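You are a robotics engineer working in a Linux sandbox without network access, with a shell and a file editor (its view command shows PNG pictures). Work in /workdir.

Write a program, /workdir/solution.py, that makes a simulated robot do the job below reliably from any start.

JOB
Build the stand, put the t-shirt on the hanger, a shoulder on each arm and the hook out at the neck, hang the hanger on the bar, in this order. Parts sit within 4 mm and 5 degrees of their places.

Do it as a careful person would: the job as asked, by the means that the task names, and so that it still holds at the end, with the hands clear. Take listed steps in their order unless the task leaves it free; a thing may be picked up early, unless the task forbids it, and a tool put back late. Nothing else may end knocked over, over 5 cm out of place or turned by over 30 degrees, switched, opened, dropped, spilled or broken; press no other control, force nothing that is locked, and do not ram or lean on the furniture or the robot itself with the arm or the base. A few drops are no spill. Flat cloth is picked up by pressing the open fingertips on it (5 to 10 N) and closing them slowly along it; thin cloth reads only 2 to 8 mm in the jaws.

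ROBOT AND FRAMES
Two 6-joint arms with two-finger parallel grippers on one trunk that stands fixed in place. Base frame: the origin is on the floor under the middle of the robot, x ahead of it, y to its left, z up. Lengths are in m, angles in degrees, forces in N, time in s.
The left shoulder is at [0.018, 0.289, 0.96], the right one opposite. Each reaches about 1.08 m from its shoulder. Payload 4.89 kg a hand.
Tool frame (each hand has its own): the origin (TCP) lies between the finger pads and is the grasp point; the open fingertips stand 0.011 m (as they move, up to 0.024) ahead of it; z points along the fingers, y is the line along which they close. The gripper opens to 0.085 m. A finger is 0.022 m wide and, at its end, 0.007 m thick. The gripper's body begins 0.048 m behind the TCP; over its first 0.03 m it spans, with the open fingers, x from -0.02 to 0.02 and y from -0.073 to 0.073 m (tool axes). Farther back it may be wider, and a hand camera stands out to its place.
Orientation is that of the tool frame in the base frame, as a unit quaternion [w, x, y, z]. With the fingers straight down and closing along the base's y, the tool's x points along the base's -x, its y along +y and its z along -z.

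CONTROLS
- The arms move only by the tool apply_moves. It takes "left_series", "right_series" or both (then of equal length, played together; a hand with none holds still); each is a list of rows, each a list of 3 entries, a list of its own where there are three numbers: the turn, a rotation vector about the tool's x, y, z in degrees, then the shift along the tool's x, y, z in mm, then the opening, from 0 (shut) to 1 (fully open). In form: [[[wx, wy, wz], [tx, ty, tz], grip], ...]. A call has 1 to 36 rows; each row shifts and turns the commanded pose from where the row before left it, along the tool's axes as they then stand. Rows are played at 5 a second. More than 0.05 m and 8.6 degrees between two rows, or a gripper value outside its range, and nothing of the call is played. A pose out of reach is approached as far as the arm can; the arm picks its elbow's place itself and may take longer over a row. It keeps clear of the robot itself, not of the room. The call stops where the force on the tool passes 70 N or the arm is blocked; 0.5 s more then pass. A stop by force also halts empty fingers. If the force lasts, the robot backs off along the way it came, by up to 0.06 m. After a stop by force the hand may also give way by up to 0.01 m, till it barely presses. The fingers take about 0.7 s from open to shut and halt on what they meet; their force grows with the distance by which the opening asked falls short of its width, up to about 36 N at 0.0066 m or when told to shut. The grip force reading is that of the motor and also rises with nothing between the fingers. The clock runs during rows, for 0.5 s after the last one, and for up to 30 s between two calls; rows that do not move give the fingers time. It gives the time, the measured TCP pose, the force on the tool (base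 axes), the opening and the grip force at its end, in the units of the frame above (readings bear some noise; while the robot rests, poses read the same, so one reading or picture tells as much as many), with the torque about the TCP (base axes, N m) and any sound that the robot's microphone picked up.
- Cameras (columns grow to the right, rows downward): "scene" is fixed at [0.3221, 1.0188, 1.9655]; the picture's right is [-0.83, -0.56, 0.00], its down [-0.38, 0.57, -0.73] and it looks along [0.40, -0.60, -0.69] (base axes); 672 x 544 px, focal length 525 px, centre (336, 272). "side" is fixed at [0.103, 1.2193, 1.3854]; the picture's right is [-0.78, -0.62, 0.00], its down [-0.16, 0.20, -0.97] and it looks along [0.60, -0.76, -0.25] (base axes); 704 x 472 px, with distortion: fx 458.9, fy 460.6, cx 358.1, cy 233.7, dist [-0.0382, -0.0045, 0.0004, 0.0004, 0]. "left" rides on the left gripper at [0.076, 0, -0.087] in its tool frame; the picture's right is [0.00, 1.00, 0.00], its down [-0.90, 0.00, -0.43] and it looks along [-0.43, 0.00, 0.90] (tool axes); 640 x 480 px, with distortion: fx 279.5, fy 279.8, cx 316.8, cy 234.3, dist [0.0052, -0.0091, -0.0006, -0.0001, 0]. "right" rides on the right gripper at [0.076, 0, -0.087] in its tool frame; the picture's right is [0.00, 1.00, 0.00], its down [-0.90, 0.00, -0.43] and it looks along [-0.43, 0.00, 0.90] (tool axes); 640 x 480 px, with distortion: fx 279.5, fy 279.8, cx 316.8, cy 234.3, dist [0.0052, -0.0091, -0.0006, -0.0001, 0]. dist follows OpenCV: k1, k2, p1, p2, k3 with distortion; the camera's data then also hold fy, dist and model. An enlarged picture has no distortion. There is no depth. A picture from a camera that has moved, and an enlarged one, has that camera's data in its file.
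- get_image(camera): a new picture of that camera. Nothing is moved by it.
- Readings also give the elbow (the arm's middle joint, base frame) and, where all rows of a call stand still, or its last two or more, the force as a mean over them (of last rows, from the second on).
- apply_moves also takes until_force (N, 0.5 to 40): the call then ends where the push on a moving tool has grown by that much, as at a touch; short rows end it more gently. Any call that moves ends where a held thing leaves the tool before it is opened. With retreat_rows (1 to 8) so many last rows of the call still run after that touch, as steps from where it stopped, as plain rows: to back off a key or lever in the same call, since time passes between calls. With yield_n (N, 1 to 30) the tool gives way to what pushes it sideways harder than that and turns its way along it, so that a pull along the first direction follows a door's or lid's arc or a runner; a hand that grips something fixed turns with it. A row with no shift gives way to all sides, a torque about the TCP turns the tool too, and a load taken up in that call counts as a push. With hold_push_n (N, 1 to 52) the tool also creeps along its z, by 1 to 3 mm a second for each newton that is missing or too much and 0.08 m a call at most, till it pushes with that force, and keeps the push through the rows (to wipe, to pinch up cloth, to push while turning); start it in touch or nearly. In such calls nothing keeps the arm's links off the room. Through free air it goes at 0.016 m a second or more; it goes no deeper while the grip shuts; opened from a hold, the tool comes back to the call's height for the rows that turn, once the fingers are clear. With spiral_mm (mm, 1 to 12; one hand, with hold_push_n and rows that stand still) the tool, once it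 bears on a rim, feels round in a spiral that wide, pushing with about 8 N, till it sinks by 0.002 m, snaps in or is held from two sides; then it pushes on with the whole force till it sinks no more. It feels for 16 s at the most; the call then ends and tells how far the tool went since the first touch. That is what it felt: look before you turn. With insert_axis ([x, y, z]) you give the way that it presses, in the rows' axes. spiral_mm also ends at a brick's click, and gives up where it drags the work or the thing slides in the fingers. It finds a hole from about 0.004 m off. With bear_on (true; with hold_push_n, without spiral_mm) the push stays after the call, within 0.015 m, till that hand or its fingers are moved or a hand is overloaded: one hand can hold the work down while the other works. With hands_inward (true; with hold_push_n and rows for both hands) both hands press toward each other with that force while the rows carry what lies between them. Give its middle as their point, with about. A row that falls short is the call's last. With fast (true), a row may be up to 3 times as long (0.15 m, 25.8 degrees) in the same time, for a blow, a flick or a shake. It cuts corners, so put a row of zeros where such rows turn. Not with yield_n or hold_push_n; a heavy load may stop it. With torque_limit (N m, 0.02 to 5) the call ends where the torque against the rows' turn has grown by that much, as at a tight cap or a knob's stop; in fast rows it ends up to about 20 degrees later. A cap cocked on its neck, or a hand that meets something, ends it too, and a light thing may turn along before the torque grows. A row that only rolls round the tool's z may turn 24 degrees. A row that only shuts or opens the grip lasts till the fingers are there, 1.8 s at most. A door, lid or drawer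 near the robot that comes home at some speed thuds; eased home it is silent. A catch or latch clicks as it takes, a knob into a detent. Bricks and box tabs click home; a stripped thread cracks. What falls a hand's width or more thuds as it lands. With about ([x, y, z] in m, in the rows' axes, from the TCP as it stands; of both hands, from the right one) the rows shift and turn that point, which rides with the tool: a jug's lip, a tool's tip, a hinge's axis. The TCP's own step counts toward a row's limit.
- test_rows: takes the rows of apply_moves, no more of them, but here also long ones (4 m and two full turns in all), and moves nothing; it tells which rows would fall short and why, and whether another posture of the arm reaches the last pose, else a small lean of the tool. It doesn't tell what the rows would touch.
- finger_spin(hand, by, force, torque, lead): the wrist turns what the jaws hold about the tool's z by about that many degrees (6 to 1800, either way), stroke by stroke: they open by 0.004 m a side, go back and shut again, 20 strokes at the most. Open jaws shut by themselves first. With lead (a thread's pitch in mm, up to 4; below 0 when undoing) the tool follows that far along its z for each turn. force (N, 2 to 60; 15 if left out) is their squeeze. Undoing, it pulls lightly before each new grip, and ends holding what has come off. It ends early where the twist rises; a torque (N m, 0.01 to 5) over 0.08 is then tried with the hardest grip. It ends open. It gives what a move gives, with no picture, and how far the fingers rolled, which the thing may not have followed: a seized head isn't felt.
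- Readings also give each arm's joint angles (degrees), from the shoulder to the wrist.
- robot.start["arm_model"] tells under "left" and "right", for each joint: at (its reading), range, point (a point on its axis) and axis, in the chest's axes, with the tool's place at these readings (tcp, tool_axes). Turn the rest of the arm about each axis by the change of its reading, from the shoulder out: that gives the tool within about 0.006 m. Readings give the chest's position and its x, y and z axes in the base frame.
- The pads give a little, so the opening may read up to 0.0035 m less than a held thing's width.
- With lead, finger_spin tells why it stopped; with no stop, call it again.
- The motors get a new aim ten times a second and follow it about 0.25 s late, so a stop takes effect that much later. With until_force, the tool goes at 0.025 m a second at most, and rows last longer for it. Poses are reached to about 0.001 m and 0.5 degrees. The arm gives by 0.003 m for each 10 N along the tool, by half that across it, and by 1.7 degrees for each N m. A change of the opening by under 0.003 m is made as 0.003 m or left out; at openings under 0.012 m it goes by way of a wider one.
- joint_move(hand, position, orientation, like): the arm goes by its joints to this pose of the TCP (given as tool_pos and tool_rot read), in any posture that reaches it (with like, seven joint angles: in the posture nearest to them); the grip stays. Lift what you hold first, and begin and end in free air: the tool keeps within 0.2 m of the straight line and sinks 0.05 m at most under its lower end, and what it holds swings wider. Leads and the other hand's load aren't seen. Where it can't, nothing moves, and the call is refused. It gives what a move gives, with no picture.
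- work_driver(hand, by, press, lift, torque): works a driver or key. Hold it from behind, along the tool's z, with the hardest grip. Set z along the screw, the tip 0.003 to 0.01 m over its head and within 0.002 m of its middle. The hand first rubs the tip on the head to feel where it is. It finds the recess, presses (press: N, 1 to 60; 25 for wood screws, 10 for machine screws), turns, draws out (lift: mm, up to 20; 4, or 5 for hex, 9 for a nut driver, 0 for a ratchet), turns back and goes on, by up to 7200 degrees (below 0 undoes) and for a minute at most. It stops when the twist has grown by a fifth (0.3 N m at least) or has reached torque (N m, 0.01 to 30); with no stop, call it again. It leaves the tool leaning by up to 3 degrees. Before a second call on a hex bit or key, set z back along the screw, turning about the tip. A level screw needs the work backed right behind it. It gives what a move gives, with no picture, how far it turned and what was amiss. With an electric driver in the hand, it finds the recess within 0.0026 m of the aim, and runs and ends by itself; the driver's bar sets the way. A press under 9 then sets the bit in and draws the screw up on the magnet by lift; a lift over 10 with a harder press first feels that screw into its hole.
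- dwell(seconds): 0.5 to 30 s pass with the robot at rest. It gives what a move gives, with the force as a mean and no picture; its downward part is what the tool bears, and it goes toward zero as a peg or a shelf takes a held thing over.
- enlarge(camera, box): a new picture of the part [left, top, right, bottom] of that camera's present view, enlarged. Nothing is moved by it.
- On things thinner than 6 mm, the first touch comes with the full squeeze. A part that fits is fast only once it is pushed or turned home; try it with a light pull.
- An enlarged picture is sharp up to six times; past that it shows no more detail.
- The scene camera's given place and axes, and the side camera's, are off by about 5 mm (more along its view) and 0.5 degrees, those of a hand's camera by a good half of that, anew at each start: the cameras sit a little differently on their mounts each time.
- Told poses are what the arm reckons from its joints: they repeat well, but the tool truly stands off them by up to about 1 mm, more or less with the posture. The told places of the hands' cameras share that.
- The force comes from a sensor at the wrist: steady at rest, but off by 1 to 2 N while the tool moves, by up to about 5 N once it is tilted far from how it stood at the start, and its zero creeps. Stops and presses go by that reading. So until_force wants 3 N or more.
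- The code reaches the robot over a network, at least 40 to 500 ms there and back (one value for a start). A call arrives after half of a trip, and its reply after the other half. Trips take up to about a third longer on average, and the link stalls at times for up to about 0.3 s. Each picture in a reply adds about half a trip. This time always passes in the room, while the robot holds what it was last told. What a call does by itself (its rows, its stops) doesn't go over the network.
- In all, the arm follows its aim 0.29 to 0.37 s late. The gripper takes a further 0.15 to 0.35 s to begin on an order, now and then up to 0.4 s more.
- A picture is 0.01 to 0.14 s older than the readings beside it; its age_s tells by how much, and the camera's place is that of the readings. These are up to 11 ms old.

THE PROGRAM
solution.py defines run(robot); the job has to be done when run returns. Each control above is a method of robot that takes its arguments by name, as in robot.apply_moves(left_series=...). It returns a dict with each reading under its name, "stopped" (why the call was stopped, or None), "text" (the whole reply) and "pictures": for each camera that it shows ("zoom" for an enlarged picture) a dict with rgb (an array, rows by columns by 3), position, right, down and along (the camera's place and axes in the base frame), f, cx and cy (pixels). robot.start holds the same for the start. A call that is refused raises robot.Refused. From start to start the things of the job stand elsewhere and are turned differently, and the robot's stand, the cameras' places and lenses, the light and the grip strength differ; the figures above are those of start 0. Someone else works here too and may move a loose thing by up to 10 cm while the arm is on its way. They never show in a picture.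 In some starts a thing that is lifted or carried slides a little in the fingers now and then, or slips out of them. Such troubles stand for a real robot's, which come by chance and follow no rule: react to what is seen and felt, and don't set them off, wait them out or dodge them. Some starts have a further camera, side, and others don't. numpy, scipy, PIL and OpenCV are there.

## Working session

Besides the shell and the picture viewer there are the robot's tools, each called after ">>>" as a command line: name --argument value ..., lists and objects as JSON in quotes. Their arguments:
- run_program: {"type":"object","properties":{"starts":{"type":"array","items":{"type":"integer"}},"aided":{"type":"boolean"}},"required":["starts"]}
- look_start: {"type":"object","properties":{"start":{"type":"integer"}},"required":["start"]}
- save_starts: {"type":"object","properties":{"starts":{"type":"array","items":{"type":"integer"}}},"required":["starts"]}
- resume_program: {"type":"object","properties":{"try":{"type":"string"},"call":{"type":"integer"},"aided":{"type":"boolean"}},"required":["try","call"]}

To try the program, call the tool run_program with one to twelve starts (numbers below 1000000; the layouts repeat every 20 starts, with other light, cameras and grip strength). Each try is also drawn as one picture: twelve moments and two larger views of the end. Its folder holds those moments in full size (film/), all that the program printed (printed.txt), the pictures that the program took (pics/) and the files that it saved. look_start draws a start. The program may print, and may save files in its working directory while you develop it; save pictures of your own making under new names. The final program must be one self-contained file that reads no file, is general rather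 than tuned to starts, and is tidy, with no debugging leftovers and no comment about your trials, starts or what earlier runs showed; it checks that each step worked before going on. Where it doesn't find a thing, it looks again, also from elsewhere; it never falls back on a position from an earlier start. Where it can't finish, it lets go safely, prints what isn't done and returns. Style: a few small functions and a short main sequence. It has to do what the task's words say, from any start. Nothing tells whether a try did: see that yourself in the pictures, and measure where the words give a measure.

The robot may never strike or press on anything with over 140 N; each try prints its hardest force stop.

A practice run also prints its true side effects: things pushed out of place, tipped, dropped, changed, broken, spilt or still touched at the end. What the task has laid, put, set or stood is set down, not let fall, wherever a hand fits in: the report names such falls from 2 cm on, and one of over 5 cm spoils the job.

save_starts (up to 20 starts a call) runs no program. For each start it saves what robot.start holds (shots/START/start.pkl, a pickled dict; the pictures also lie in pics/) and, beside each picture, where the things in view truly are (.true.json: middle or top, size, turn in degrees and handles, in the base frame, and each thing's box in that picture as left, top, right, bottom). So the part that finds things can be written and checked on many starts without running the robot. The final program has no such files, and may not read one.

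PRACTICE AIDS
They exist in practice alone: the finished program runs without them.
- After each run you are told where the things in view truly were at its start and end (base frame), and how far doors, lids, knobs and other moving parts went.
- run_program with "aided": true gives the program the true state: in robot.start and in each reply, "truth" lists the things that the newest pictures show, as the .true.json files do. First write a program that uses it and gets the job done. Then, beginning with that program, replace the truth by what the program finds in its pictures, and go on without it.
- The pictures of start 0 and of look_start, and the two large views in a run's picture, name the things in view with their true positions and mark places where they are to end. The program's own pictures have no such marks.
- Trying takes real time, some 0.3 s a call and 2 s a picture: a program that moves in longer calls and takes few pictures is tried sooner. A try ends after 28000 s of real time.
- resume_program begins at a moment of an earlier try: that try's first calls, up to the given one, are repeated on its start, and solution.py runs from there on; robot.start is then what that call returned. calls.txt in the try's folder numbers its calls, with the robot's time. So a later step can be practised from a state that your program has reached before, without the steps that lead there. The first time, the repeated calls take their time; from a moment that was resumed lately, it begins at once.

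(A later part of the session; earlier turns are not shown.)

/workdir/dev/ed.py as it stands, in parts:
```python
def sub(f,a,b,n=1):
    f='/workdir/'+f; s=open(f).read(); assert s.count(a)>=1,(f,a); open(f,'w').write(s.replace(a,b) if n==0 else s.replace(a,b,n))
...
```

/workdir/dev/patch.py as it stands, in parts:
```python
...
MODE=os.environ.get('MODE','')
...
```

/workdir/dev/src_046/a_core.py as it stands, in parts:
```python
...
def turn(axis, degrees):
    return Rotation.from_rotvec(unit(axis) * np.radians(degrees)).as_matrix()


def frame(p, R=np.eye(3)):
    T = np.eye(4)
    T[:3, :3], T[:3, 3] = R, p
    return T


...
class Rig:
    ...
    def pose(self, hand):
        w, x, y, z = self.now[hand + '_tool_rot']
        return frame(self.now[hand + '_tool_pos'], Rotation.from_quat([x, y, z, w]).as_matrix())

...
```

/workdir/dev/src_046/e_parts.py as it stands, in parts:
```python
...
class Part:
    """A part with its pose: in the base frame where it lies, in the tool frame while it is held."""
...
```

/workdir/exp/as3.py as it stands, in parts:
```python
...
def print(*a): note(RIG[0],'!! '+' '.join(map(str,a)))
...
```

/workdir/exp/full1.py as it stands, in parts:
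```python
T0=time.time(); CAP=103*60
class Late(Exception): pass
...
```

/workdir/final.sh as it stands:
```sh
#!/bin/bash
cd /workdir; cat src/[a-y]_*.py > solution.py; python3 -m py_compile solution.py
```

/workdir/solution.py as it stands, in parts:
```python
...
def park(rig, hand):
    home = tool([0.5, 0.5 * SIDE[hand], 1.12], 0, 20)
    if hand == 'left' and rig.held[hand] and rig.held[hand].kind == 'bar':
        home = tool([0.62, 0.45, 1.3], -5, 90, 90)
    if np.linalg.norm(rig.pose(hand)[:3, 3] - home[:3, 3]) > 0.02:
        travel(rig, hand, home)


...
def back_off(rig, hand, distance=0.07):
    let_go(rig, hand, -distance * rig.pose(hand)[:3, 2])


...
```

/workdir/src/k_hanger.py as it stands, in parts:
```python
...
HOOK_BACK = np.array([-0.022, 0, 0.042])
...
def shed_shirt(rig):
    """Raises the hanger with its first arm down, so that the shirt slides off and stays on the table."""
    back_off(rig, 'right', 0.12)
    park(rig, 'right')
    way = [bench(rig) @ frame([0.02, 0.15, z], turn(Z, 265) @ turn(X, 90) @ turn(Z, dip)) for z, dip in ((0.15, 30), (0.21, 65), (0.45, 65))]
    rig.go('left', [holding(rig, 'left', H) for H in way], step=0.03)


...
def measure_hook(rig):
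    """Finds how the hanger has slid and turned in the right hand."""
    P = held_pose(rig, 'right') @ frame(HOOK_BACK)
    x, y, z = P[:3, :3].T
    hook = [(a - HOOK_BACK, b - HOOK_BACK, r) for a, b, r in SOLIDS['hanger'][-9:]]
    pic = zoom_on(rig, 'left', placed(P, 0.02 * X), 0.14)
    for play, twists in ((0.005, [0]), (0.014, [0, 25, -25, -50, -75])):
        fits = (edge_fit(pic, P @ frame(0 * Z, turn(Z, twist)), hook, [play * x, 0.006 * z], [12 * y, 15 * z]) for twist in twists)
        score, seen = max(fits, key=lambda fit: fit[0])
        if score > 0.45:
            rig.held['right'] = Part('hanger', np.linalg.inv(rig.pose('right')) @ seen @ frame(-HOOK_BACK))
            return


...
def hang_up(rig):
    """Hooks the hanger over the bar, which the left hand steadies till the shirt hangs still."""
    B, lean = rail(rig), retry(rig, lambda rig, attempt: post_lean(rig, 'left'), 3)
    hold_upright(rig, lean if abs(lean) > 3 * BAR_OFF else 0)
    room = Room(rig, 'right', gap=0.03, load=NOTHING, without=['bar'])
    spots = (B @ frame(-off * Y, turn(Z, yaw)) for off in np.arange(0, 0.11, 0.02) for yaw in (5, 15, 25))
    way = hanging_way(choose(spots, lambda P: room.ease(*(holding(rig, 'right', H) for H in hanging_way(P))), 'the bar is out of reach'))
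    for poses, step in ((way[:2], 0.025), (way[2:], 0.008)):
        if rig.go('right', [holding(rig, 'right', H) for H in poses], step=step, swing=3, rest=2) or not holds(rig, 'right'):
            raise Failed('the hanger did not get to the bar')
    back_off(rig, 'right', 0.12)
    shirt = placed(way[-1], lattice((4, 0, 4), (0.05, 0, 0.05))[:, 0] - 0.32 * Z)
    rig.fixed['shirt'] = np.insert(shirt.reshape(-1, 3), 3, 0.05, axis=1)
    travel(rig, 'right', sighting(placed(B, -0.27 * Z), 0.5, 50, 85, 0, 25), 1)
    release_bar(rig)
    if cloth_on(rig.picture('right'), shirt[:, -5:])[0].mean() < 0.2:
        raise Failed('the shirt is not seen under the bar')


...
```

```bash
cd /workdir; sed -i 's/        if score > 0.45:/        if score > 0.42:/' src/k_hanger.py; cat >> dev/patch.py <<'E'
if 'twist' in MODE:
    _mh=measure_hook
    def measure_hook(rig):
        _mh(rig)
        if not hasattr(rig,'tw'):
            rig.tw=1; rig.held['right']=Part('hanger',rig.held['right'].pose@frame(HOOK_BACK+0.005*X,turn(Z,float(os.environ.get('TW',-64)))@turn(Y,-5))@frame(-HOOK_BACK))
if 'lost' in MODE:
    _st=stretch
    def stretch(rig,attempt):
        if not hasattr(rig,'lo'): rig.lo=1; rig.robot.width['right']=0; _st(rig,attempt); return False
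        return _st(rig,attempt)
E
./build.sh exp/dev.py exp/as3.py exp/full1.py; . /tmp/dry.sh; N=400 dry twist 0 1 3 6 7; TW=-35 N=300 dry twist 1 7;  N=600 dry lost 0 1 6; N=300 dry full 7
```

```text
0 ok 201.8 calls 70 cpu 2  0.011 left arm 1; U X C s <hang_up> at -0.02 5 <true_up> the job is done

1 ok 197.0 calls 70 cpu 2 E 0.011 left arm 2; U X C s <hang_up> at 0.00 5 <true_up> the job is done

3 ok 173.1 calls 63 cpu 2 2; U X C s the bar is out of reach; not done: hang the hanger on the bar, set the loaded stand true
SLACK right 158.6 9 [   5.51   52.96    9.7   -20.86   35.25 -161.76]

6 ok 158.6 calls 58 cpu 1  1; U X C s the bar is out of reach; not done: hang the hanger on the bar, set the loaded stand true
travel right to [ 0.67 -0.05  1.28] None at [-12.06  -2.44  71.23 104.81  27.75 -45.74]: ''

7 ok 199.8 calls 70 cpu 2  0.011 left arm 2; U X C s <hang_up> at -0.02 5 <true_up> the job is done

1 ok 195.0 calls 70 cpu 2 t> s CLOSE 0.006 right things 0; <hang_up> at 0.00 5 <true_up> the job is done

7 ok 197.8 calls 70 cpu 2 t> s CLOSE 0.006 right things 0; <hang_up> at 0.00 5 <true_up> the job is done

0 ok 325.5 calls 109 cpu 3 H P L F Q CLOSE 0.006 left trunk 4; CLOSE -0.002 right trunk 15; S <free_tip> T CLOSE -0.003 right trunk 0; U X C s <hang_up> at 0.00 15 <true_up> the job is done

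1 ok 306.3 calls 107 cpu 3 ollar> L F Q CLOSE -0.002 left trunk 4; CLOSE -0.0 right trunk 15; S <free_tip> T CLOSE -0.004 right trunk 2; CLOSE 0.011 right trunk 0; U X C s <hang_up> at 0.00 5 <true_up> the job is done

6 ok 308.5 calls 107 cpu 3 h> PHB the hanger does not go into the shirt; trying again
H P L F Q S <free_tip> T U X C s <hang_up> at -0.00 5 <true_up> the job is done

7 ok 977.9 calls 365 cpu 6 ass_hanger> C s <hang_up> at 0.00 5 <true_up> the job is done
3 right t=158.6 bad [   5.51   52.96    9.7   -20.86   35.25 -161.76]
```

```bash
cd /workdir; python3 - <<'E'
import sys; sys.path.insert(0,'dev')
from ed import *
K='src/k_hanger.py'
sub(K,"for off in np.arange(0, 0.11, 0.02) for yaw in (5, 15, 25))","for yaws in ((5, 15, 25), (-10, -25)) for off, yaw in product(np.arange(0, 0.11, 0.02), yaws))")
E
./build.sh exp/dev.py exp/as3.py exp/full1.py; . /tmp/dry.sh; N=200 dry twist 3 6;  N=1500 dry lost 0 1 6 | grep -v "^H" | cut -c1-420; N=130 dry plain 0 1 3 6 11 19 | grep .
```

```text
3 ok 199.4 calls 70 cpu 2 <hang_up> at 0.00 -10 <true_up> the job is done

6 ok 199.2 calls 70 cpu 2 CLOSE 0.005 right things 0; <hang_up> at -0.00 -25 <true_up> the job is done

0 ok 325.5 calls 109 cpu 3 H P L F Q CLOSE 0.006 left trunk 4; CLOSE -0.002 right trunk 15; S S S S CLOSE -0.002 right trunk 0; CLOSE -0.061 right trunk 4; CLOSE -0.018 right trunk 0; PHB the hanger does not go into the shirt; trying again

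1 ok 306.3 calls 107 cpu 3 H P L F Q CLOSE -0.002 left trunk 4; CLOSE -0.0 right trunk 15; S S S S CLOSE -0.0 right trunk 0; CLOSE -0.061 right trunk 4; CLOSE -0.025 right trunk 0; PHB the hanger does not go into the shirt; trying again

6 ok 308.5 calls 107 cpu 3 H P L F Q S S S S PHB the hanger does not go into the shirt; trying again

0 ok 196.7 calls 69 cpu 2 08 right things 0; <hang_up> at 0.00 15 <true_up> the job is done
1 ok 192.3 calls 69 cpu 2 008 right things 0; <hang_up> at 0.00 5 <true_up> the job is done
3 ok 194.5 calls 69 cpu 2 008 right things 0; <hang_up> at 0.00 5 <true_up> the job is done
6 ok 193.9 calls 69 cpu 1 08 right things 0; <hang_up> at -0.00 5 <true_up> the job is done
11 ok 192.3 calls 69 cpu 1 008 right things 0; <hang_up> at 0.00 5 <true_up> the job is done
19 ok 194.1 calls 69 cpu 1 008 right things 0; <hang_up> at 0.00 5 <true_up> the job is done
```

```bash
cd /workdir; python3 - <<'E'
import sys; sys.path.insert(0,'dev')
from ed import *
K='src/k_hanger.py'
sub(K,'''    back_off(rig, 'right', 0.12)
    park(rig, 'right')
''','''    park(rig, 'right')
''')
sub(K,'''    spots = (B @ frame(-off * Y, turn(Z, yaw)) for yaws in ((5, 15, 25), (-10, -25)) for off, yaw in product(np.arange(0, 0.11, 0.02), yaws))
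''','''    spots = (B @ frame(-off * Y, turn(Z, yaw))
             for yaws in ((5, 15, 25), (-10, -25)) for off, yaw in product(np.arange(0, 0.11, 0.02), yaws))
''')
E
./final.sh; cp solution.py dev/solution_tidy.py; python3 - <<'E'
import ast,builtins
src=open('/workdir/solution.py').read(); G={}; exec(compile(src,'s','exec'),G)
import dis,types
used=set()
def walk(c):
    for i in dis.get_instructions(c):
        if i.opname in('LOAD_GLOBAL','LOAD_NAME'): used.add(i.argval)
    for k in c.co_consts:
        if isinstance(k,types.CodeType): walk(k)
walk(compile(src,'s','exec'))
print('undefined',[n for n in used if n not in G and not hasattr(builtins,n)]); print('unused',[n for n in G if n not in used])
E
sed -i 's/CAP=103\*60/CAP=120*60/' exp/full1.py; ./build.sh exp/dev.py exp/as3.py exp/full1.py; . /tmp/dry.sh; N=1500 dry lost 0 1 | head -2 | cut -c1-420; N=100 dry full 0; cp -r src dev/src_047
```

```text
undefined []
unused ['__builtins__', '__doc__', 'run']
0 ok 322.7 calls 107 cpu 3 H P L F Q CLOSE 0.006 left trunk 4; CLOSE -0.002 right trunk 15; S S S S PHB the hanger does not go into the shirt; trying again
H P L F Q CLOSE 0.006 left trunk 4; CLOSE -0.002 right trunk 15; S <free_tip> T CLOSE -0.003 right trunk 0; U X C s <hang_up> at 0.00 15 <true_up> the job is done
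0 ok 952.6 calls 358 cpu 5 5 left things 0; <hang_up> at 0.00 15 <true_up> the job is done
```

>>> run_program --starts '[400,402,404,405,407,408,410,414,415,419]'

```text
start 400: the program ran to its end; ended at 1279 s after 534 calls; force stops 0; side effects: none; picture: runs/047_start400/film.png
truly, at the start (base frame, m): rail base middle [0.857, 0.092, 0.751], turned -95.0 degrees; steel tube middle [0.738, -0.258, 0.746], turned -75.0 degrees; steel tube middle [0.761, -0.339, 0.746], turned -75.0 degrees; tube joiner middle [0.641, -0.144, 0.758], turned 121.0 degrees; side hook middle [0.751, 0.409, 0.731], turned 107.0 degrees; post head middle [0.58, 0.334, 0.756], turned -23.0 degrees; steel tube middle [0.75, -0.299, 0.746], turned -75.0 degrees; steel tube middle [0.772, -0.38, 0.746], turned -75.0 degrees; tube joiner middle [0.595, -0.09, 0.758], turned 6.0 degrees; side hook middle [0.598, 0.137, 0.731], turned -121.0 degrees; post head middle [0.575, 0.261, 0.756], turned 61.0 degrees; top bar middle [0.783, -0.42, 0.746], turned 15.0 degrees; end knob middle [0.626, 0.056, 0.732], turned 62.0 degrees; end knob middle [0.639, 0.269, 0.732], turned 76.0 degrees; t-shirt middle [0.629, 0.54, 0.755], its own corners (two of the hem, then the upper outer ends) [[0.596, 0.523, 0.734], [0.562, 0.552, 0.721], [0.607, 0.495, 0.721], [0.542, 0.607, 0.721]], the middle of its top edge [0.671, 0.555, 0.722], 15% lying open; hanger middle [0.955, 0.56, 0.742], turned -83.0 degrees
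truly, at the end (base frame, m): rail base middle [0.857, 0.092, 0.751], turned -95.0 degrees; steel tube middle [0.876, 0.291, 0.899], turned 91.0 degrees; steel tube middle [0.874, 0.291, 1.24], turned -10.0 degrees; tube joiner middle [0.837, -0.107, 1.07], turned 117.0 degrees; side hook middle [0.836, -0.133, 1.117], turned -93.0 degrees; post head middle [0.836, -0.108, 1.409], turned -62.0 degrees; steel tube middle [0.837, -0.107, 0.899], turned -81.0 degrees; steel tube middle [0.837, -0.108, 1.24], turned -80.0 degrees; tube joiner middle [0.875, 0.291, 1.07], turned 42.0 degrees; side hook middle [0.877, 0.316, 1.118], turned 85.0 degrees; post head middle [0.873, 0.291, 1.409], turned 69.0 degrees; top bar middle [0.854, 0.091, 1.424], turned 85.0 degrees; end knob middle [0.836, -0.108, 1.448], turned -159.0 degrees; end knob middle [0.873, 0.291, 1.448], turned 169.0 degrees; t-shirt middle [0.856, 0.091, 1.067], its own corners (two of the hem, then the upper outer ends) [[0.705, 0.025, 0.783], [1.007, 0.141, 0.782], [1.011, 0.203, 1.148], [0.641, 0.038, 1.154]], the middle of its top edge [0.857, 0.098, 1.314], 11% lying open; hanger middle [0.854, 0.091, 1.339], turned -160.0 degrees

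start 402: the program ran to its end; ended at 1379 s after 569 calls; force stops 0; side effects: none; picture: runs/047_start402/film.png
truly, at the start (base frame, m): rail base middle [0.882, -0.073, 0.751], turned -90.0 degrees; steel tube middle [0.805, -0.381, 0.746], turned -87.0 degrees; steel tube middle [0.809, -0.465, 0.746], turned -87.0 degrees; tube joiner middle [0.645, 0.21, 0.758], turned -97.0 degrees; side hook middle [0.748, 0.222, 0.731], turned 15.0 degrees; post head middle [0.697, -0.27, 0.756], turned 82.0 degrees; steel tube middle [0.807, -0.423, 0.746], turned -87.0 degrees; steel tube middle [0.811, -0.507, 0.746], turned -87.0 degrees; tube joiner middle [0.678, -0.11, 0.758], turned -131.0 degrees; side hook middle [0.686, -0.001, 0.731], turned -130.0 degrees; post head middle [0.703, -0.16, 0.756], turned 147.0 degrees; top bar middle [0.814, -0.548, 0.746], turned 3.0 degrees; end knob middle [0.597, 0.116, 0.732], turned -60.0 degrees; end knob middle [0.824, 0.264, 0.732], turned 96.0 degrees; t-shirt middle [0.729, 0.39, 0.755], its own corners (two of the hem, then the upper outer ends) [[0.696, 0.373, 0.734], [0.662, 0.402, 0.721], [0.707, 0.345, 0.721], [0.642, 0.457, 0.721]], the middle of its top edge [0.771, 0.405, 0.722], 15% lying open; hanger middle [1.046, 0.401, 0.742], turned -88.0 degrees
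truly, at the end (base frame, m): rail base middle [0.882, -0.073, 0.751], turned -90.0 degrees; steel tube middle [0.881, 0.127, 0.899], turned -35.0 degrees; steel tube middle [0.882, 0.127, 1.24], turned -20.0 degrees; tube joiner middle [0.881, 0.127, 1.07], turned -95.0 degrees; side hook middle [0.885, -0.299, 1.117], turned -89.0 degrees; post head middle [0.883, 0.127, 1.409], turned 121.0 degrees; steel tube middle [0.884, -0.273, 0.899], turned -88.0 degrees; steel tube middle [0.885, -0.274, 1.24], turned -88.0 degrees; tube joiner middle [0.884, -0.274, 1.07], turned -145.0 degrees; side hook middle [0.881, 0.152, 1.118], turned 89.0 degrees; post head middle [0.886, -0.274, 1.409], turned 127.0 degrees; top bar middle [0.884, -0.074, 1.424], turned 90.0 degrees; end knob middle [0.886, -0.274, 1.448], turned -171.0 degrees; end knob middle [0.883, 0.127, 1.448], turned 161.0 degrees; t-shirt middle [0.884, -0.073, 1.067], its own corners (two of the hem, then the upper outer ends) [[0.73, -0.1, 0.781], [1.039, -0.063, 0.782], [1.098, -0.002, 1.157], [0.651, -0.087, 1.15]], the middle of its top edge [0.883, -0.067, 1.314], 11% lying open; hanger middle [0.884, -0.072, 1.339], turned -174.0 degrees

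start 404: the program ran to its end; ended at 1079 s after 459 calls; force stops 7, the hardest at 99 N; side effects: cr hanger is still touched; cr top is still touched; picture: runs/047_start404/film.png
truly, at the start (base frame, m): rail base middle [0.903, 0.053, 0.751], turned -89.0 degrees; steel tube middle [0.798, -0.306, 0.746], turned -73.0 degrees; steel tube middle [0.823, -0.387, 0.746], turned -73.0 degrees; tube joiner middle [0.692, 0.142, 0.758], turned -144.0 degrees; side hook middle [0.766, 0.363, 0.731], turned -19.0 degrees; post head middle [0.738, 0.077, 0.756], turned 136.0 degrees; steel tube middle [0.811, -0.346, 0.746], turned -73.0 degrees; steel tube middle [0.835, -0.427, 0.746], turned -73.0 degrees; tube joiner middle [0.628, -0.214, 0.758], turned 175.0 degrees; side hook middle [0.702, 0.224, 0.731], turned -145.0 degrees; post head middle [0.597, 0.065, 0.756], turned -86.0 degrees; top bar middle [0.847, -0.467, 0.746], turned 17.0 degrees; end knob middle [0.613, 0.303, 0.732], turned -159.0 degrees; end knob middle [0.607, 0.23, 0.732], turned 34.0 degrees; t-shirt middle [0.679, 0.49, 0.755], its own corners (two of the hem, then the upper outer ends) [[0.646, 0.473, 0.734], [0.612, 0.502, 0.721], [0.657, 0.445, 0.721], [0.592, 0.557, 0.721]], the middle of its top edge [0.721, 0.505, 0.722], 15% lying open; hanger middle [1.018, 0.514, 0.742], turned -68.0 degrees
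truly, at the end (base frame, m): rail base middle [0.903, 0.053, 0.751], turned -89.0 degrees; steel tube middle [0.901, 0.253, 0.899], turned -25.0 degrees; steel tube middle [0.901, 0.253, 1.24], turned -10.0 degrees; tube joiner middle [0.901, 0.253, 1.07], turned -129.0 degrees; side hook middle [0.901, 0.278, 1.117], turned 91.0 degrees; post head middle [0.904, -0.147, 1.409], turned 112.0 degrees; steel tube middle [0.904, -0.147, 0.899], turned -80.0 degrees; steel tube middle [0.904, -0.147, 1.24], turned -80.0 degrees; tube joiner middle [0.904, -0.147, 1.07], turned 177.0 degrees; side hook middle [0.905, -0.172, 1.118], turned -89.0 degrees; post head middle [0.9, 0.253, 1.409], turned -68.0 degrees; top bar middle [0.902, 0.053, 1.424], turned 90.0 degrees; end knob middle [0.9, 0.253, 1.448], turned 170.0 degrees; end knob middle [0.904, -0.147, 1.448], turned -163.0 degrees; t-shirt middle [0.704, 0.079, 0.755], its own corners (two of the hem, then the upper outer ends) [[0.831, 0.283, 0.723], [0.854, 0.047, 0.722], [0.681, -0.111, 0.724], [0.779, 0.126, 0.748]], the middle of its top edge [0.589, -0.052, 0.877], 37% lying open; hanger middle [0.605, 0.114, 0.812], turned 53.0 degrees

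start 405: the program ran to its end; ended at 1324 s after 539 calls; force stops 0; side effects: none; picture: runs/047_start405/film.png
truly, at the start (base frame, m): rail base middle [0.908, -0.017, 0.751], turned -83.0 degrees; steel tube middle [0.872, -0.32, 0.746], turned -98.0 degrees; steel tube middle [0.861, -0.403, 0.746], turned -98.0 degrees; tube joiner middle [0.694, 0.034, 0.758], turned 9.0 degrees; side hook middle [0.615, 0.236, 0.731], turned -180.0 degrees; post head middle [0.614, -0.2, 0.756], turned 49.0 degrees; steel tube middle [0.867, -0.361, 0.746], turned -98.0 degrees; steel tube middle [0.856, -0.444, 0.746], turned -98.0 degrees; tube joiner middle [0.613, -0.261, 0.758], turned -115.0 degrees; side hook middle [0.623, 0.055, 0.731], turned -76.0 degrees; post head middle [0.714, -0.09, 0.756], turned 58.0 degrees; top bar middle [0.85, -0.486, 0.746], turned -8.0 degrees; end knob middle [0.699, -0.149, 0.732], turned -68.0 degrees; end knob middle [0.773, 0.318, 0.732], turned 126.0 degrees; t-shirt middle [0.679, 0.44, 0.755], its own corners (two of the hem, then the upper outer ends) [[0.646, 0.423, 0.734], [0.612, 0.452, 0.721], [0.657, 0.395, 0.721], [0.592, 0.507, 0.721]], the middle of its top edge [0.721, 0.455, 0.722], 15% lying open; hanger middle [0.959, 0.437, 0.742], turned -82.0 degrees
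truly, at the end (base frame, m): rail base middle [0.908, -0.017, 0.751], turned -83.0 degrees; steel tube middle [0.885, 0.182, 0.899], turned -28.0 degrees; steel tube middle [0.886, 0.183, 1.24], turned -16.0 degrees; tube joiner middle [0.885, 0.182, 1.07], turned 25.0 degrees; side hook middle [0.936, -0.24, 1.117], turned -81.0 degrees; post head middle [0.886, 0.183, 1.409], turned 85.0 degrees; steel tube middle [0.932, -0.215, 0.899], turned -89.0 degrees; steel tube middle [0.932, -0.215, 1.24], turned -87.0 degrees; tube joiner middle [0.932, -0.215, 1.07], turned -119.0 degrees; side hook middle [0.883, 0.208, 1.117], turned 96.0 degrees; post head middle [0.932, -0.215, 1.409], turned 36.0 degrees; top bar middle [0.909, -0.016, 1.424], turned 97.0 degrees; end knob middle [0.932, -0.215, 1.448], turned -169.0 degrees; end knob middle [0.887, 0.183, 1.448], turned 167.0 degrees; t-shirt middle [0.908, -0.012, 1.067], its own corners (two of the hem, then the upper outer ends) [[0.75, -0.044, 0.779], [1.06, 0.017, 0.784], [1.142, 0.05, 1.158], [0.687, -0.034, 1.145]], the middle of its top edge [0.905, -0.006, 1.314], 11% lying open; hanger middle [0.907, -0.011, 1.339], turned -170.0 degrees

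start 407: the program ran to its end; ended at 1276 s after 509 calls; force stops 5, the hardest at 103 N; side effects: cr hanger on the floor; cr hanger was dropped, not set down; picture: runs/047_start407/film.png
truly, at the start (base frame, m): rail base middle [0.906, -0.087, 0.751], turned -91.0 degrees; steel tube middle [0.848, -0.406, 0.746], turned -72.0 degrees; steel tube middle [0.875, -0.486, 0.746], turned -72.0 degrees; tube joiner middle [0.691, -0.111, 0.758], turned 82.0 degrees; side hook middle [0.691, 0.234, 0.731], turned 100.0 degrees; post head middle [0.629, 0.164, 0.756], turned 148.0 degrees; steel tube middle [0.861, -0.446, 0.746], turned -72.0 degrees; steel tube middle [0.888, -0.525, 0.746], turned -72.0 degrees; tube joiner middle [0.634, -0.219, 0.758], turned 113.0 degrees; side hook middle [0.686, 0.077, 0.731], turned -143.0 degrees; post head middle [0.677, 0.006, 0.756], turned 97.0 degrees; top bar middle [0.901, -0.565, 0.746], turned 18.0 degrees; end knob middle [0.826, 0.212, 0.732], turned 62.0 degrees; end knob middle [0.635, -0.288, 0.732], turned -77.0 degrees; t-shirt middle [0.729, 0.39, 0.755], its own corners (two of the hem, then the upper outer ends) [[0.696, 0.373, 0.734], [0.662, 0.402, 0.721], [0.707, 0.345, 0.721], [0.642, 0.457, 0.721]], the middle of its top edge [0.771, 0.405, 0.722], 15% lying open; hanger middle [0.991, 0.378, 0.742], turned -88.0 degrees
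truly, at the end (base frame, m): rail base middle [0.906, -0.087, 0.751], turned -91.0 degrees; steel tube middle [0.911, 0.113, 0.899], turned -33.0 degrees; steel tube middle [0.911, 0.113, 1.24], turned -20.0 degrees; tube joiner middle [0.91, 0.113, 1.07], turned 102.0 degrees; side hook middle [0.903, -0.313, 1.117], turned -88.0 degrees; post head middle [0.904, -0.288, 1.409], turned 110.0 degrees; steel tube middle [0.902, -0.287, 0.899], turned -92.0 degrees; steel tube middle [0.903, -0.288, 1.24], turned 109.0 degrees; tube joiner middle [0.902, -0.287, 1.07], turned 106.0 degrees; side hook middle [0.912, 0.138, 1.117], turned 86.0 degrees; post head middle [0.911, 0.113, 1.409], turned 104.0 degrees; top bar middle [0.908, -0.087, 1.424], turned 89.0 degrees; end knob middle [0.912, 0.113, 1.448], turned 162.0 degrees; end knob middle [0.904, -0.288, 1.448], turned -171.0 degrees; t-shirt middle [0.712, -0.064, 0.74], its own corners (two of the hem, then the upper outer ends) [[0.735, 0.098, 0.827], [0.819, 0.026, 0.723], [0.663, -0.127, 0.721], [0.822, -0.254, 0.726]], the middle of its top edge [0.576, -0.216, 0.722], 35% lying open; hanger middle [0.502, -0.11, 0.695], turned -18.0 degrees

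start 408: the program ran to its end; ended at 1471 s after 587 calls; force stops 0; side effects: none; picture: runs/047_start408/film.png
truly, at the start (base frame, m): rail base middle [0.899, -0.039, 0.751], turned -92.0 degrees; steel tube middle [0.849, -0.319, 0.746], turned -97.0 degrees; steel tube middle [0.839, -0.402, 0.746], turned -97.0 degrees; tube joiner middle [0.58, -0.116, 0.758], turned -146.0 degrees; side hook middle [0.777, 0.262, 0.731], turned 169.0 degrees; post head middle [0.672, -0.109, 0.756], turned -125.0 degrees; steel tube middle [0.844, -0.361, 0.746], turned -97.0 degrees; steel tube middle [0.834, -0.444, 0.746], turned -97.0 degrees; tube joiner middle [0.592, -0.259, 0.758], turned 116.0 degrees; side hook middle [0.665, 0.106, 0.731], turned -63.0 degrees; post head middle [0.643, -0.234, 0.756], turned -7.0 degrees; top bar middle [0.829, -0.486, 0.746], turned -7.0 degrees; end knob middle [0.785, 0.353, 0.732], turned 167.0 degrees; end knob middle [0.674, 0.238, 0.732], turned -50.0 degrees; t-shirt middle [0.679, 0.44, 0.755], its own corners (two of the hem, then the upper outer ends) [[0.646, 0.423, 0.734], [0.612, 0.452, 0.721], [0.657, 0.395, 0.721], [0.592, 0.507, 0.721]], the middle of its top edge [0.721, 0.455, 0.722], 15% lying open; hanger middle [0.974, 0.439, 0.742], turned -93.0 degrees
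truly, at the end (base frame, m): rail base middle [0.899, -0.039, 0.751], turned -92.0 degrees; steel tube middle [0.905, 0.161, 0.899], turned -16.0 degrees; steel tube middle [0.903, 0.161, 1.24], turned -18.0 degrees; tube joiner middle [0.904, 0.161, 1.07], turned -118.0 degrees; side hook middle [0.894, -0.265, 1.117], turned -91.0 degrees; post head middle [0.894, -0.24, 1.409], turned -144.0 degrees; steel tube middle [0.894, -0.239, 0.899], turned -81.0 degrees; steel tube middle [0.894, -0.24, 1.24], turned -88.0 degrees; tube joiner middle [0.895, -0.239, 1.07], turned 111.0 degrees; side hook middle [0.905, 0.186, 1.117], turned 87.0 degrees; post head middle [0.903, 0.161, 1.409], turned 39.0 degrees; top bar middle [0.898, -0.039, 1.424], turned 89.0 degrees; end knob middle [0.903, 0.161, 1.448], turned 168.0 degrees; end knob middle [0.894, -0.24, 1.448], turned -169.0 degrees; t-shirt middle [0.898, -0.038, 1.067], its own corners (two of the hem, then the upper outer ends) [[0.737, -0.058, 0.781], [1.051, -0.032, 0.781], [1.122, 0.028, 1.152], [0.686, -0.038, 1.149]], the middle of its top edge [0.9, -0.031, 1.314], 11% lying open; hanger middle [0.897, -0.037, 1.339], turned -174.0 degrees

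start 410: the program ran to its end; ended at 1260 s after 531 calls; force stops 0; side effects: none; picture: runs/047_start410/film.png
truly, at the start (base frame, m): rail base middle [0.913, -0.038, 0.751], turned -94.0 degrees; steel tube middle [0.789, -0.389, 0.746], turned -86.0 degrees; steel tube middle [0.796, -0.473, 0.746], turned -86.0 degrees; tube joiner middle [0.566, -0.222, 0.758], turned -100.0 degrees; side hook middle [0.654, 0.189, 0.731], turned 110.0 degrees; post head middle [0.604, -0.005, 0.756], turned -42.0 degrees; steel tube middle [0.792, -0.431, 0.746], turned -86.0 degrees; steel tube middle [0.799, -0.515, 0.746], turned -86.0 degrees; tube joiner middle [0.672, -0.149, 0.758], turned 15.0 degrees; side hook middle [0.722, 0.036, 0.731], turned -66.0 degrees; post head middle [0.649, -0.308, 0.756], turned 75.0 degrees; top bar middle [0.802, -0.556, 0.746], turned 4.0 degrees; end knob middle [0.735, 0.206, 0.732], turned 78.0 degrees; end knob middle [0.621, 0.059, 0.732], turned -176.0 degrees; t-shirt middle [0.679, 0.39, 0.755], its own corners (two of the hem, then the upper outer ends) [[0.646, 0.373, 0.734], [0.612, 0.402, 0.721], [0.657, 0.345, 0.721], [0.592, 0.457, 0.721]], the middle of its top edge [0.721, 0.405, 0.722], 15% lying open; hanger middle [0.997, 0.413, 0.742], turned -96.0 degrees
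truly, at the end (base frame, m): rail base middle [0.913, -0.038, 0.751], turned -94.0 degrees; steel tube middle [0.928, 0.161, 0.899], turned -16.0 degrees; steel tube middle [0.928, 0.161, 1.24], turned -18.0 degrees; tube joiner middle [0.897, -0.238, 1.07], turned -125.0 degrees; side hook middle [0.931, 0.186, 1.117], turned 84.0 degrees; post head middle [0.895, -0.239, 1.409], turned -60.0 degrees; steel tube middle [0.898, -0.238, 0.899], turned -88.0 degrees; steel tube middle [0.896, -0.238, 1.24], turned -91.0 degrees; tube joiner middle [0.927, 0.161, 1.07], turned 41.0 degrees; side hook middle [0.895, -0.263, 1.117], turned -96.0 degrees; post head middle [0.927, 0.161, 1.409], turned 119.0 degrees; top bar middle [0.911, -0.039, 1.424], turned 86.0 degrees; end knob middle [0.927, 0.161, 1.448], turned 169.0 degrees; end knob middle [0.895, -0.239, 1.448], turned -168.0 degrees; t-shirt middle [0.911, -0.037, 1.067], its own corners (two of the hem, then the upper outer ends) [[0.753, -0.047, 0.78], [1.066, -0.023, 0.785], [1.137, 0.001, 1.153], [0.689, -0.023, 1.147]], the middle of its top edge [0.911, -0.031, 1.314], 10% lying open; hanger middle [0.91, -0.036, 1.339], turned -178.0 degrees

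start 414: the program ran to its end; ended at 1316 s after 517 calls; force stops 6, the hardest at 95 N; side effects: cr hanger was dropped, not set down; picture: runs/047_start414/film.png
truly, at the start (base frame, m): rail base middle [0.897, 0.083, 0.751], turned -93.0 degrees; steel tube middle [0.862, -0.228, 0.746], turned -97.0 degrees; steel tube middle [0.852, -0.311, 0.746], turned -97.0 degrees; tube joiner middle [0.713, -0.129, 0.758], turned -115.0 degrees; side hook middle [0.645, 0.336, 0.731], turned 156.0 degrees; post head middle [0.65, -0.045, 0.756], turned 82.0 degrees; steel tube middle [0.857, -0.27, 0.746], turned -97.0 degrees; steel tube middle [0.847, -0.353, 0.746], turned -97.0 degrees; tube joiner middle [0.672, 0.272, 0.758], turned 73.0 degrees; side hook middle [0.648, 0.171, 0.731], turned -119.0 degrees; post head middle [0.631, 0.1, 0.756], turned -7.0 degrees; top bar middle [0.842, -0.395, 0.746], turned -7.0 degrees; end knob middle [0.673, 0.008, 0.732], turned 117.0 degrees; end knob middle [0.57, 0.166, 0.732], turned -84.0 degrees; t-shirt middle [0.679, 0.54, 0.755], its own corners (two of the hem, then the upper outer ends) [[0.646, 0.523, 0.734], [0.612, 0.552, 0.721], [0.657, 0.495, 0.721], [0.592, 0.607, 0.721]], the middle of its top edge [0.721, 0.555, 0.722], 15% lying open; hanger middle [0.969, 0.581, 0.742], turned -83.0 degrees
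truly, at the end (base frame, m): rail base middle [0.897, 0.083, 0.751], turned -93.0 degrees; steel tube middle [0.907, 0.282, 0.899], turned 91.0 degrees; steel tube middle [0.908, 0.283, 1.24], turned -11.0 degrees; tube joiner middle [0.887, -0.117, 1.07], turned -118.0 degrees; side hook middle [0.886, -0.142, 1.117], turned -93.0 degrees; post head middle [0.908, 0.282, 1.409], turned 107.0 degrees; steel tube middle [0.887, -0.117, 0.899], turned -81.0 degrees; steel tube middle [0.887, -0.117, 1.24], turned -81.0 degrees; tube joiner middle [0.907, 0.282, 1.07], turned 77.0 degrees; side hook middle [0.908, 0.308, 1.117], turned 88.0 degrees; post head middle [0.887, -0.117, 1.409], turned -27.0 degrees; top bar middle [0.898, 0.083, 1.424], turned 87.0 degrees; end knob middle [0.908, 0.282, 1.448], turned 172.0 degrees; end knob middle [0.887, -0.117, 1.448], turned -166.0 degrees; t-shirt middle [0.666, -0.167, 0.735], its own corners (two of the hem, then the upper outer ends) [[0.628, 0.082, 0.724], [0.767, -0.011, 0.722], [0.749, -0.356, 0.746], [0.478, -0.195, 0.689]], the middle of its top edge [0.717, -0.341, 0.751], 48% lying open; hanger middle [0.656, -0.306, 0.743], turned 169.0 degrees

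start 415: the program ran to its end; ended at 1177 s after 512 calls; force stops 0; side effects: none; picture: runs/047_start415/film.png
truly, at the start (base frame, m): rail base middle [0.926, -0.033, 0.751], turned -89.0 degrees; steel tube middle [0.833, -0.377, 0.746], turned -109.0 degrees; steel tube middle [0.806, -0.457, 0.746], turned -109.0 degrees; tube joiner middle [0.626, -0.34, 0.758], turned 73.0 degrees; side hook middle [0.746, 0.07, 0.731], turned 81.0 degrees; post head middle [0.623, -0.11, 0.756], turned -22.0 degrees; steel tube middle [0.819, -0.417, 0.746], turned -109.0 degrees; steel tube middle [0.792, -0.496, 0.746], turned -109.0 degrees; tube joiner middle [0.597, 0.053, 0.758], turned -141.0 degrees; side hook middle [0.656, -0.019, 0.731], turned 55.0 degrees; post head middle [0.644, 0.219, 0.756], turned 25.0 degrees; top bar middle [0.778, -0.536, 0.746], turned -19.0 degrees; end knob middle [0.734, -0.114, 0.732], turned -14.0 degrees; end knob middle [0.585, 0.153, 0.732], turned -40.0 degrees; t-shirt middle [0.679, 0.39, 0.755], its own corners (two of the hem, then the upper outer ends) [[0.646, 0.373, 0.734], [0.612, 0.402, 0.721], [0.657, 0.345, 0.721], [0.592, 0.457, 0.721]], the middle of its top edge [0.721, 0.405, 0.722], 15% lying open; hanger middle [0.936, 0.423, 0.742], turned -82.0 degrees
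truly, at the end (base frame, m): rail base middle [0.926, -0.033, 0.751], turned -89.0 degrees; steel tube middle [0.922, 0.166, 0.899], turned -32.0 degrees; steel tube middle [0.921, 0.166, 1.24], turned -18.0 degrees; tube joiner middle [0.931, -0.233, 1.07], turned 78.0 degrees; side hook middle [0.931, -0.259, 1.117], turned -90.0 degrees; post head middle [0.922, 0.166, 1.409], turned 4.0 degrees; steel tube middle [0.932, -0.233, 0.899], turned -89.0 degrees; steel tube middle [0.931, -0.234, 1.24], turned -90.0 degrees; tube joiner middle [0.921, 0.166, 1.07], turned -123.0 degrees; side hook middle [0.922, 0.192, 1.117], turned 89.0 degrees; post head middle [0.931, -0.234, 1.409], turned -12.0 degrees; top bar middle [0.926, -0.034, 1.424], turned 91.0 degrees; end knob middle [0.931, -0.234, 1.448], turned -168.0 degrees; end knob middle [0.922, 0.166, 1.448], turned 160.0 degrees; t-shirt middle [0.928, -0.036, 1.067], its own corners (two of the hem, then the upper outer ends) [[0.77, -0.065, 0.782], [1.076, -0.027, 0.78], [1.131, 0.042, 1.148], [0.71, -0.038, 1.153]], the middle of its top edge [0.932, -0.028, 1.314], 11% lying open; hanger middle [0.926, -0.034, 1.339], turned -173.0 degrees

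start 419: the program ran to its end; ended at 1556 s after 572 calls; force stops 0; side effects: none; picture: runs/047_start419/film.png
truly, at the start (base frame, m): rail base middle [0.939, -0.061, 0.751], turned -91.0 degrees; steel tube middle [0.951, -0.386, 0.746], turned -107.0 degrees; steel tube middle [0.926, -0.466, 0.746], turned -107.0 degrees; tube joiner middle [0.661, -0.293, 0.758], turned -12.0 degrees; side hook middle [0.733, 0.158, 0.731], turned -161.0 degrees; post head middle [0.722, -0.18, 0.756], turned -165.0 degrees; steel tube middle [0.939, -0.426, 0.746], turned -107.0 degrees; steel tube middle [0.914, -0.506, 0.746], turned -107.0 degrees; tube joiner middle [0.736, -0.322, 0.758], turned -112.0 degrees; side hook middle [0.725, 0.093, 0.731], turned -163.0 degrees; post head middle [0.744, -0.087, 0.756], turned -109.0 degrees; top bar middle [0.901, -0.546, 0.746], turned -17.0 degrees; end knob middle [0.614, 0.078, 0.732], turned 86.0 degrees; end knob middle [0.741, -0.034, 0.732], turned 30.0 degrees; t-shirt middle [0.729, 0.39, 0.755], its own corners (two of the hem, then the upper outer ends) [[0.696, 0.373, 0.734], [0.662, 0.402, 0.721], [0.707, 0.345, 0.721], [0.642, 0.457, 0.721]], the middle of its top edge [0.771, 0.405, 0.722], 15% lying open; hanger middle [0.985, 0.389, 0.742], turned -86.0 degrees
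truly, at the end (base frame, m): rail base middle [0.939, -0.061, 0.751], turned -91.0 degrees; steel tube middle [0.943, 0.139, 0.899], turned -48.0 degrees; steel tube middle [0.942, 0.14, 1.24], turned -51.0 degrees; tube joiner middle [0.943, 0.14, 1.07], turned 11.0 degrees; side hook middle [0.934, -0.285, 1.117], turned -89.0 degrees; post head middle [0.941, 0.14, 1.409], turned -129.0 degrees; steel tube middle [0.934, -0.261, 0.899], turned 151.0 degrees; steel tube middle [0.933, -0.26, 1.24], turned -93.0 degrees; tube joiner middle [0.934, -0.26, 1.07], turned -105.0 degrees; side hook middle [0.944, 0.165, 1.117], turned 86.0 degrees; post head middle [0.932, -0.26, 1.409], turned -133.0 degrees; top bar middle [0.936, -0.06, 1.424], turned 89.0 degrees; end knob middle [0.941, 0.14, 1.448], turned 170.0 degrees; end knob middle [0.932, -0.26, 1.448], turned -172.0 degrees; t-shirt middle [0.937, -0.06, 1.068], its own corners (two of the hem, then the upper outer ends) [[0.783, -0.116, 0.786], [1.082, -0.019, 0.779], [1.144, 0.039, 1.146], [0.728, -0.08, 1.158]], the middle of its top edge [0.943, -0.051, 1.315], 11% lying open; hanger middle [0.938, -0.058, 1.339], turned -165.0 degrees
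```

```bash
cd /workdir; ./final.sh; for s in 404 407 414; do echo "== $s"; awk '/build_stand/{f=1} f' runs/047_start$s/log.txt | sed -E 's/neckR \[None\]//; s/; the commanded pose.*//; s/^\[[0-9:]+ /[/' | cut -c1-190; done; for s in 400 402 405 408 410 415 419; do echo "== $s"; grep -E "!!|stretch|pinch_c|measure_hanger|lead 10" runs/047_start$s/log.txt | sed -E 's/neckR \[None\]//; s/^\[[^]]*\]//' | cut -c1-110;  done
```

```text
== 404
[t=970.5] build_stand gaps 0.0853 0.0853  
[t=970.5] state  
[t=974.8] sleeve [0.58 0.58 0.73] err [None] 
[t=994.2] hoist_sleeve gaps 0.0019 0.0853  
[t=998.3] neck az -80 [1.12 0.9  1.13] 
[t=1004.2] pinch_collar gaps 0.0019 0.0015  -> True
[t=1015.7] lay_down gaps 0.0512 0.0015  
[t=1032.0] pick left hanger 1.00 err unseen gap 0.0071 #153:87 87
[t=1032.0] fetch_hanger gaps 0.0071 0.0015  tcp [-248,-39,-619] FL [-0.97 -1.5  -1.17] 
[t=1038.8] square_grip gaps 0.0068 0.0015  tcp [-407,8,-413] FL [ 0.47 -0.31  0.52] 
[t=1043.7] measure_hanger [-0.0,-3.2,0.0] [-0.5  0.  -7.9] gaps 0.0068 0.0015  tcp [-107,15,-205] FL [ 0.68 -0.82  0.07] #155:86
[t=1050.6]   lead 10/10 tension 19.3 gap 0.0019 
[t=1054.6]   lead 10/10 tension 2.9 gap 0.004 
[t=1054.6] stretch gaps 0.0127 0.004  tcp [221,17,-60] FL [ 2.32 -0.2  -1.68] -> True
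[t=1063.7] free_tip gaps 0.0136 0.004  tcp [222,19,-57] FL [ 2.35 -1.85 -2.44] 
[t=1063.7] thread gaps 0.0136 0.004  tcp [222,19,-57] FL [ 2.35 -1.85 -2.44] 
[t=1065.5]    stop stopped in row 5 (left hand): the force on the tool passed its limit at 88 N (the readings are from after the  [] 
[t=1066.9]    stop stopped in row 4 (left hand): the force on the tool passed its limit at 92 N (the readings are from after the  [] 
[t=1068.2]    stop stopped in row 4 (left hand): the force on the tool passed its limit at 98 N (the readings are from after the  [] 
[t=1068.2]   lead 0/2 tension 4.7 gap 0.0025 
[t=1071.0]    stop stopped in row 4 (left hand): the force on the tool passed its limit at 84 N (the readings are from after the  [] 
[t=1072.3]    stop stopped in row 4 (left hand): the force on the tool passed its limit at 99 N (the readings are from after the  [] 
[t=1073.7]    stop stopped in row 4 (left hand): the force on the tool passed its limit at 97 N (the readings are from after the  [] 
[t=1073.7]   lead 0/2 tension 10.9 gap 0.0149 
[t=1073.7] !! the shirt is caught; not done: put the shirt on the hanger, hang the hanger on the bar, set the loaded stand true 
[t=1078.5]    stop stopped in row 5 (right hand): the force on the tool passed its limit at 98 N (the readings are from after the [] 
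[t=1078.5] travel right to [ 0.5  -0.5   1.12] [-34.09 -19.94 115.94 112.77  78.95 -32.46] at [ 27.9  23.8 123.4 181.9 113.7  21.1]: 'clock: 1078.5\nleft_tool_pos: [0.5775, 0.1428, 0.8138]\n
[t=1078.5] state  
== 407
[t=1159.0] build_stand gaps 0.0847 0.0851  
[t=1159.0] state  
[t=1163.8] sleeve [0.63 0.48 0.73] err [None] 
[t=1183.8] hoist_sleeve gaps 0.0019 0.0851  
[t=1188.2] neck az -82 [0.79 0.54 1.08] 
[t=1195.7] pinch_collar gaps 0.0019 0.0015  -> True
[t=1207.5] lay_down gaps 0.0513 0.0015  
[t=1225.1] pick left hanger 1.00 err unseen gap 0.0068 #176:87 87
[t=1225.1] fetch_hanger gaps 0.0068 0.0015  tcp [-359,-43,-412] FL [ 0.4 -0.2  0.2] 
[t=1238.7] square_grip gaps 0.0065 0.0015  tcp [-403,9,-415] FL [ 0.31 -2.05  0.11] 
[t=1243.7] measure_hanger [0.0,-0.5,0.0] [ 5.5  0.  -4. ] gaps 0.0065 0.0015  tcp [-107,-4,-208] FL [ 0.04 -0.88  0.23] #178:90
[t=1250.8]   lead 10/10 tension 20.0 gap 0.0019 
[t=1254.8]   lead 10/10 tension 4.3 gap 0.0046 
[t=1254.8] stretch gaps 0.0144 0.0046  tcp [222,18,-59] FL [ 3.75 -0.89 -2.12] -> True
[t=1264.2] free_tip gaps 0.0148 0.0046  tcp [222,22,-57] FL [ 3.68 -1.64 -1.63] 
[t=1264.2] thread gaps 0.0148 0.0046  tcp [222,22,-57] FL [ 3.68 -1.64 -1.63] 
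[t=1266.1]    stop stopped in row 6 (left hand): the force on the tool passed its limit at 85 N (the readings are from after the  [] 
[t=1267.5]    stop stopped in row 4 (right hand): the force on the tool passed its limit at 96 N (the readings are from after the [] 
[t=1269.0]    stop stopped in row 4 (right hand): the force on the tool passed its limit at 91 N (the readings are from after the [] 
[t=1269.0]   lead 0/2 tension 4.9 gap 0.0027 
[t=1271.8]    stop stopped in row 4 (right hand): the force on the tool passed its limit at 96 N (the readings are from after the [] 
[t=1271.8]   lead 0/2 tension 4.6 gap 0.0103 
[t=1271.8] !! the shirt is caught; not done: put the shirt on the hanger, hang the hanger on the bar, set the loaded stand true 
[t=1276.4]    stop stopped in row 5 (right hand): the force on the tool passed its limit at 103 N (the readings are from after th ['heard: thud'] 
[t=1276.4] travel right to [ 0.5  -0.5   1.12] [-34.09 -19.94 115.94 112.77  78.95 -32.46] at [ 28.2  23.5 123.4 180.8 115.8  21.4]: 'clock: 1276.4\nleft_tool_pos: [0.5885, 0.1556, 0.8073]\n
[t=1276.4] state  
== 414
[t=1154.6] build_stand gaps 0.0853 0.0848  
[t=1154.6] state  
[t=1180.0] sleeve [0.59 0.63 0.73] err [None] 
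[t=1201.2] hoist_sleeve gaps 0.0025 0.0848  
[t=1206.5] neck az -53 [0.47 0.76 0.32] 
[t=1217.9] neck az -60 [0.71 0.6  1.01] 
[t=1225.1] pinch_collar gaps 0.0025 0.0015  -> True
[t=1237.8] lay_down gaps 0.0512 0.0015  
[t=1256.1] pick left hanger 1.00 err unseen gap 0.0073 #153:88 89
[t=1256.1] fetch_hanger gaps 0.0073 0.0015  tcp [-469,-37,-504] FL [-0.94  0.8   0.11] 
[t=1270.8] square_grip gaps 0.0067 0.0015  tcp [-407,5,-411] FL [-0.18 -1.38 -0.37] 
[t=1276.2] measure_hanger [-0.0,-0.4,-0.0] [ 4.2  0.  -4. ] gaps 0.0067 0.0015  tcp [-108,3,-209] FL [ 0.5   0.58 -0.79] #155:82
[t=1283.7]   lead 10/10 tension 21.8 gap 0.002 
[t=1287.8]   lead 10/10 tension 5.1 gap 0.0027 
[t=1287.8] stretch gaps 0.0125 0.0027  tcp [222,19,-57] FL [ 5.1   0.12 -0.28] -> True
[t=1298.0] free_tip gaps 0.0107 0.0027  tcp [221,22,-56] FL [ 6.72 -0.83 -0.63] 
[t=1298.0] thread gaps 0.0107 0.0027  tcp [221,22,-56] FL [ 6.72 -0.83 -0.63] 
[t=1300.3]    stop stopped in row 6 (left hand): the force on the tool passed its limit at 83 N (the readings are from after the  [] 
[t=1301.8]    stop stopped in row 4 (left hand): the force on the tool passed its limit at 84 N (the readings are from after the  [] 
[t=1303.3]    stop stopped in row 4 (left hand): the force on the tool passed its limit at 86 N (the readings are from after the  [] 
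[t=1303.3]   lead 0/2 tension 8.4 gap 0.0027 
[t=1307.4]    stop stopped in row 5 (left hand): the force on the tool passed its limit at 89 N (the readings are from after the  [] 
[t=1308.9]    stop stopped in row 4 (left hand): the force on the tool passed its limit at 91 N (the readings are from after the  [] 
[t=1310.4]    stop stopped in row 4 (left hand): the force on the tool passed its limit at 95 N (the readings are from after the  [] 
[t=1310.4]   lead 0/2 tension 18.5 gap 0.0168 
[t=1310.4] !! the shirt is caught; not done: put the shirt on the hanger, hang the hanger on the bar, set the loaded stand true 
[t=1316.2]    stop stopped in row 6 (left hand): the held thing left the tool
[t=1316.2] travel right to [ 0.5  -0.5   1.12] [-34.09 -19.94 115.94 112.77  78.95 -32.46] at [ 19.   15.7 120.9 164.6 115.1  18.1]: 'clock: 1316.2\nleft_tool_pos: [0.58, 0.1673, 0.7993]\nle
[t=1316.2] state  
== 400
 pinch_collar gaps 0.002 0.0016  -> True
 measure_hanger [0.0,-2.3,0.0] [ 4.6 -0.  -2.4] gaps 0.0062 0.0016  tcp [-103,5,-208] FL [-0.12 -0.86  0.63] #
   lead 10/10 tension 19.2 gap 0.002 
   lead 10/10 tension 26.9 gap 0.0016 
 stretch gaps 0.007 0.0016  tcp [211,18,-47] FL [26.12  0.09 -6.43] -> True
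 !! the job is done 
== 402
 !! the part does not go in; trying again 
 pinch_collar gaps 0.0024 0.0018  -> True
 measure_hanger [0.0,-0.6,-0.0] [-1.  -0.  -9.4] gaps 0.0066 0.0018  tcp [-108,12,-206] FL [-0.04 -0.59 -1.17]
   lead 10/10 tension 22.5 gap 0.0018 
   lead 10/10 tension 23.7 gap 0.0018 
 stretch gaps 0.0077 0.0018  tcp [212,16,-49] FL [22.78  1.24 -6.59] -> True
 !! the job is done 
== 405
 pinch_collar gaps 0.0021 0.0017  -> True
 measure_hanger [-0.0,-0.1,0.0] [5.3 0.  0.1] gaps 0.0067 0.0017  tcp [-104,4,-210] FL [0.19 0.49 1.02] #163:8
   lead 10/10 tension 18.3 gap 0.0021 
   lead 10/10 tension 22.9 gap 0.0017 
 stretch gaps 0.008 0.0017  tcp [214,17,-50] FL [22.41  1.9  -4.9 ] -> True
 !! the job is done 
== 408
 pinch_collar gaps 0.002 0.0015  -> True
 measure_hanger [0.0,-0.1,-0.0] [ 4.5 -0.  -3.5] gaps 0.0064 0.0015  tcp [-107,4,-209] FL [ 0.17 -0.93 -0.42] 
   lead 10/10 tension 23.5 gap 0.0024 
   lead 10/10 tension 22.2 gap 0.0015 
 stretch gaps 0.0076 0.0015  tcp [212,18,-49] FL [21.47  0.89 -5.76] -> True
 !! the job is done 
== 410
 pinch_collar gaps 0.002 0.002  -> True
 measure_hanger [-0.0,-0.1,-0.0] [ 0.4 -0.  -1.9] gaps 0.0065 0.002  tcp [-105,20,-206] FL [-0.85  0.48 -0.18]
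   lead 10/10 tension 19.4 gap 0.002 
   lead 10/10 tension 23.0 gap 0.002 
 stretch gaps 0.0071 0.002  tcp [211,18,-48] FL [22.04  0.14 -6.76] -> True
 !! the job is done 
== 415
 pinch_collar gaps 0.002 0.0017  -> True
 measure_hanger [0.0,0.1,-0.0] [3.  0.  1.1] gaps 0.0061 0.0017  tcp [-105,16,-209] FL [-0.36 -0.02 -0.48] #14
   lead 10/10 tension 17.1 gap 0.0017 
   lead 10/10 tension 22.0 gap 0.0027 
 stretch gaps 0.0065 0.0027  tcp [212,17,-47] FL [20.85  0.75 -7.08] -> True
 !! the job is done 
== 419
 pinch_collar gaps 0.0029 0.0015  -> True
 measure_hanger [-0.0,-0.0,-0.0] [-0.4 -0.  -6.7] gaps 0.0059 0.0015  tcp [-110,15,-207] FL [ 0.32 -0.97  0.08
   lead 10/10 tension 25.4 gap 0.002 
   lead 10/10 tension 24.2 gap 0.0015 
 stretch gaps 0.0068 0.0015  tcp [211,19,-50] FL [23.57  1.38 -5.69] -> True
 !! the job is done 
```

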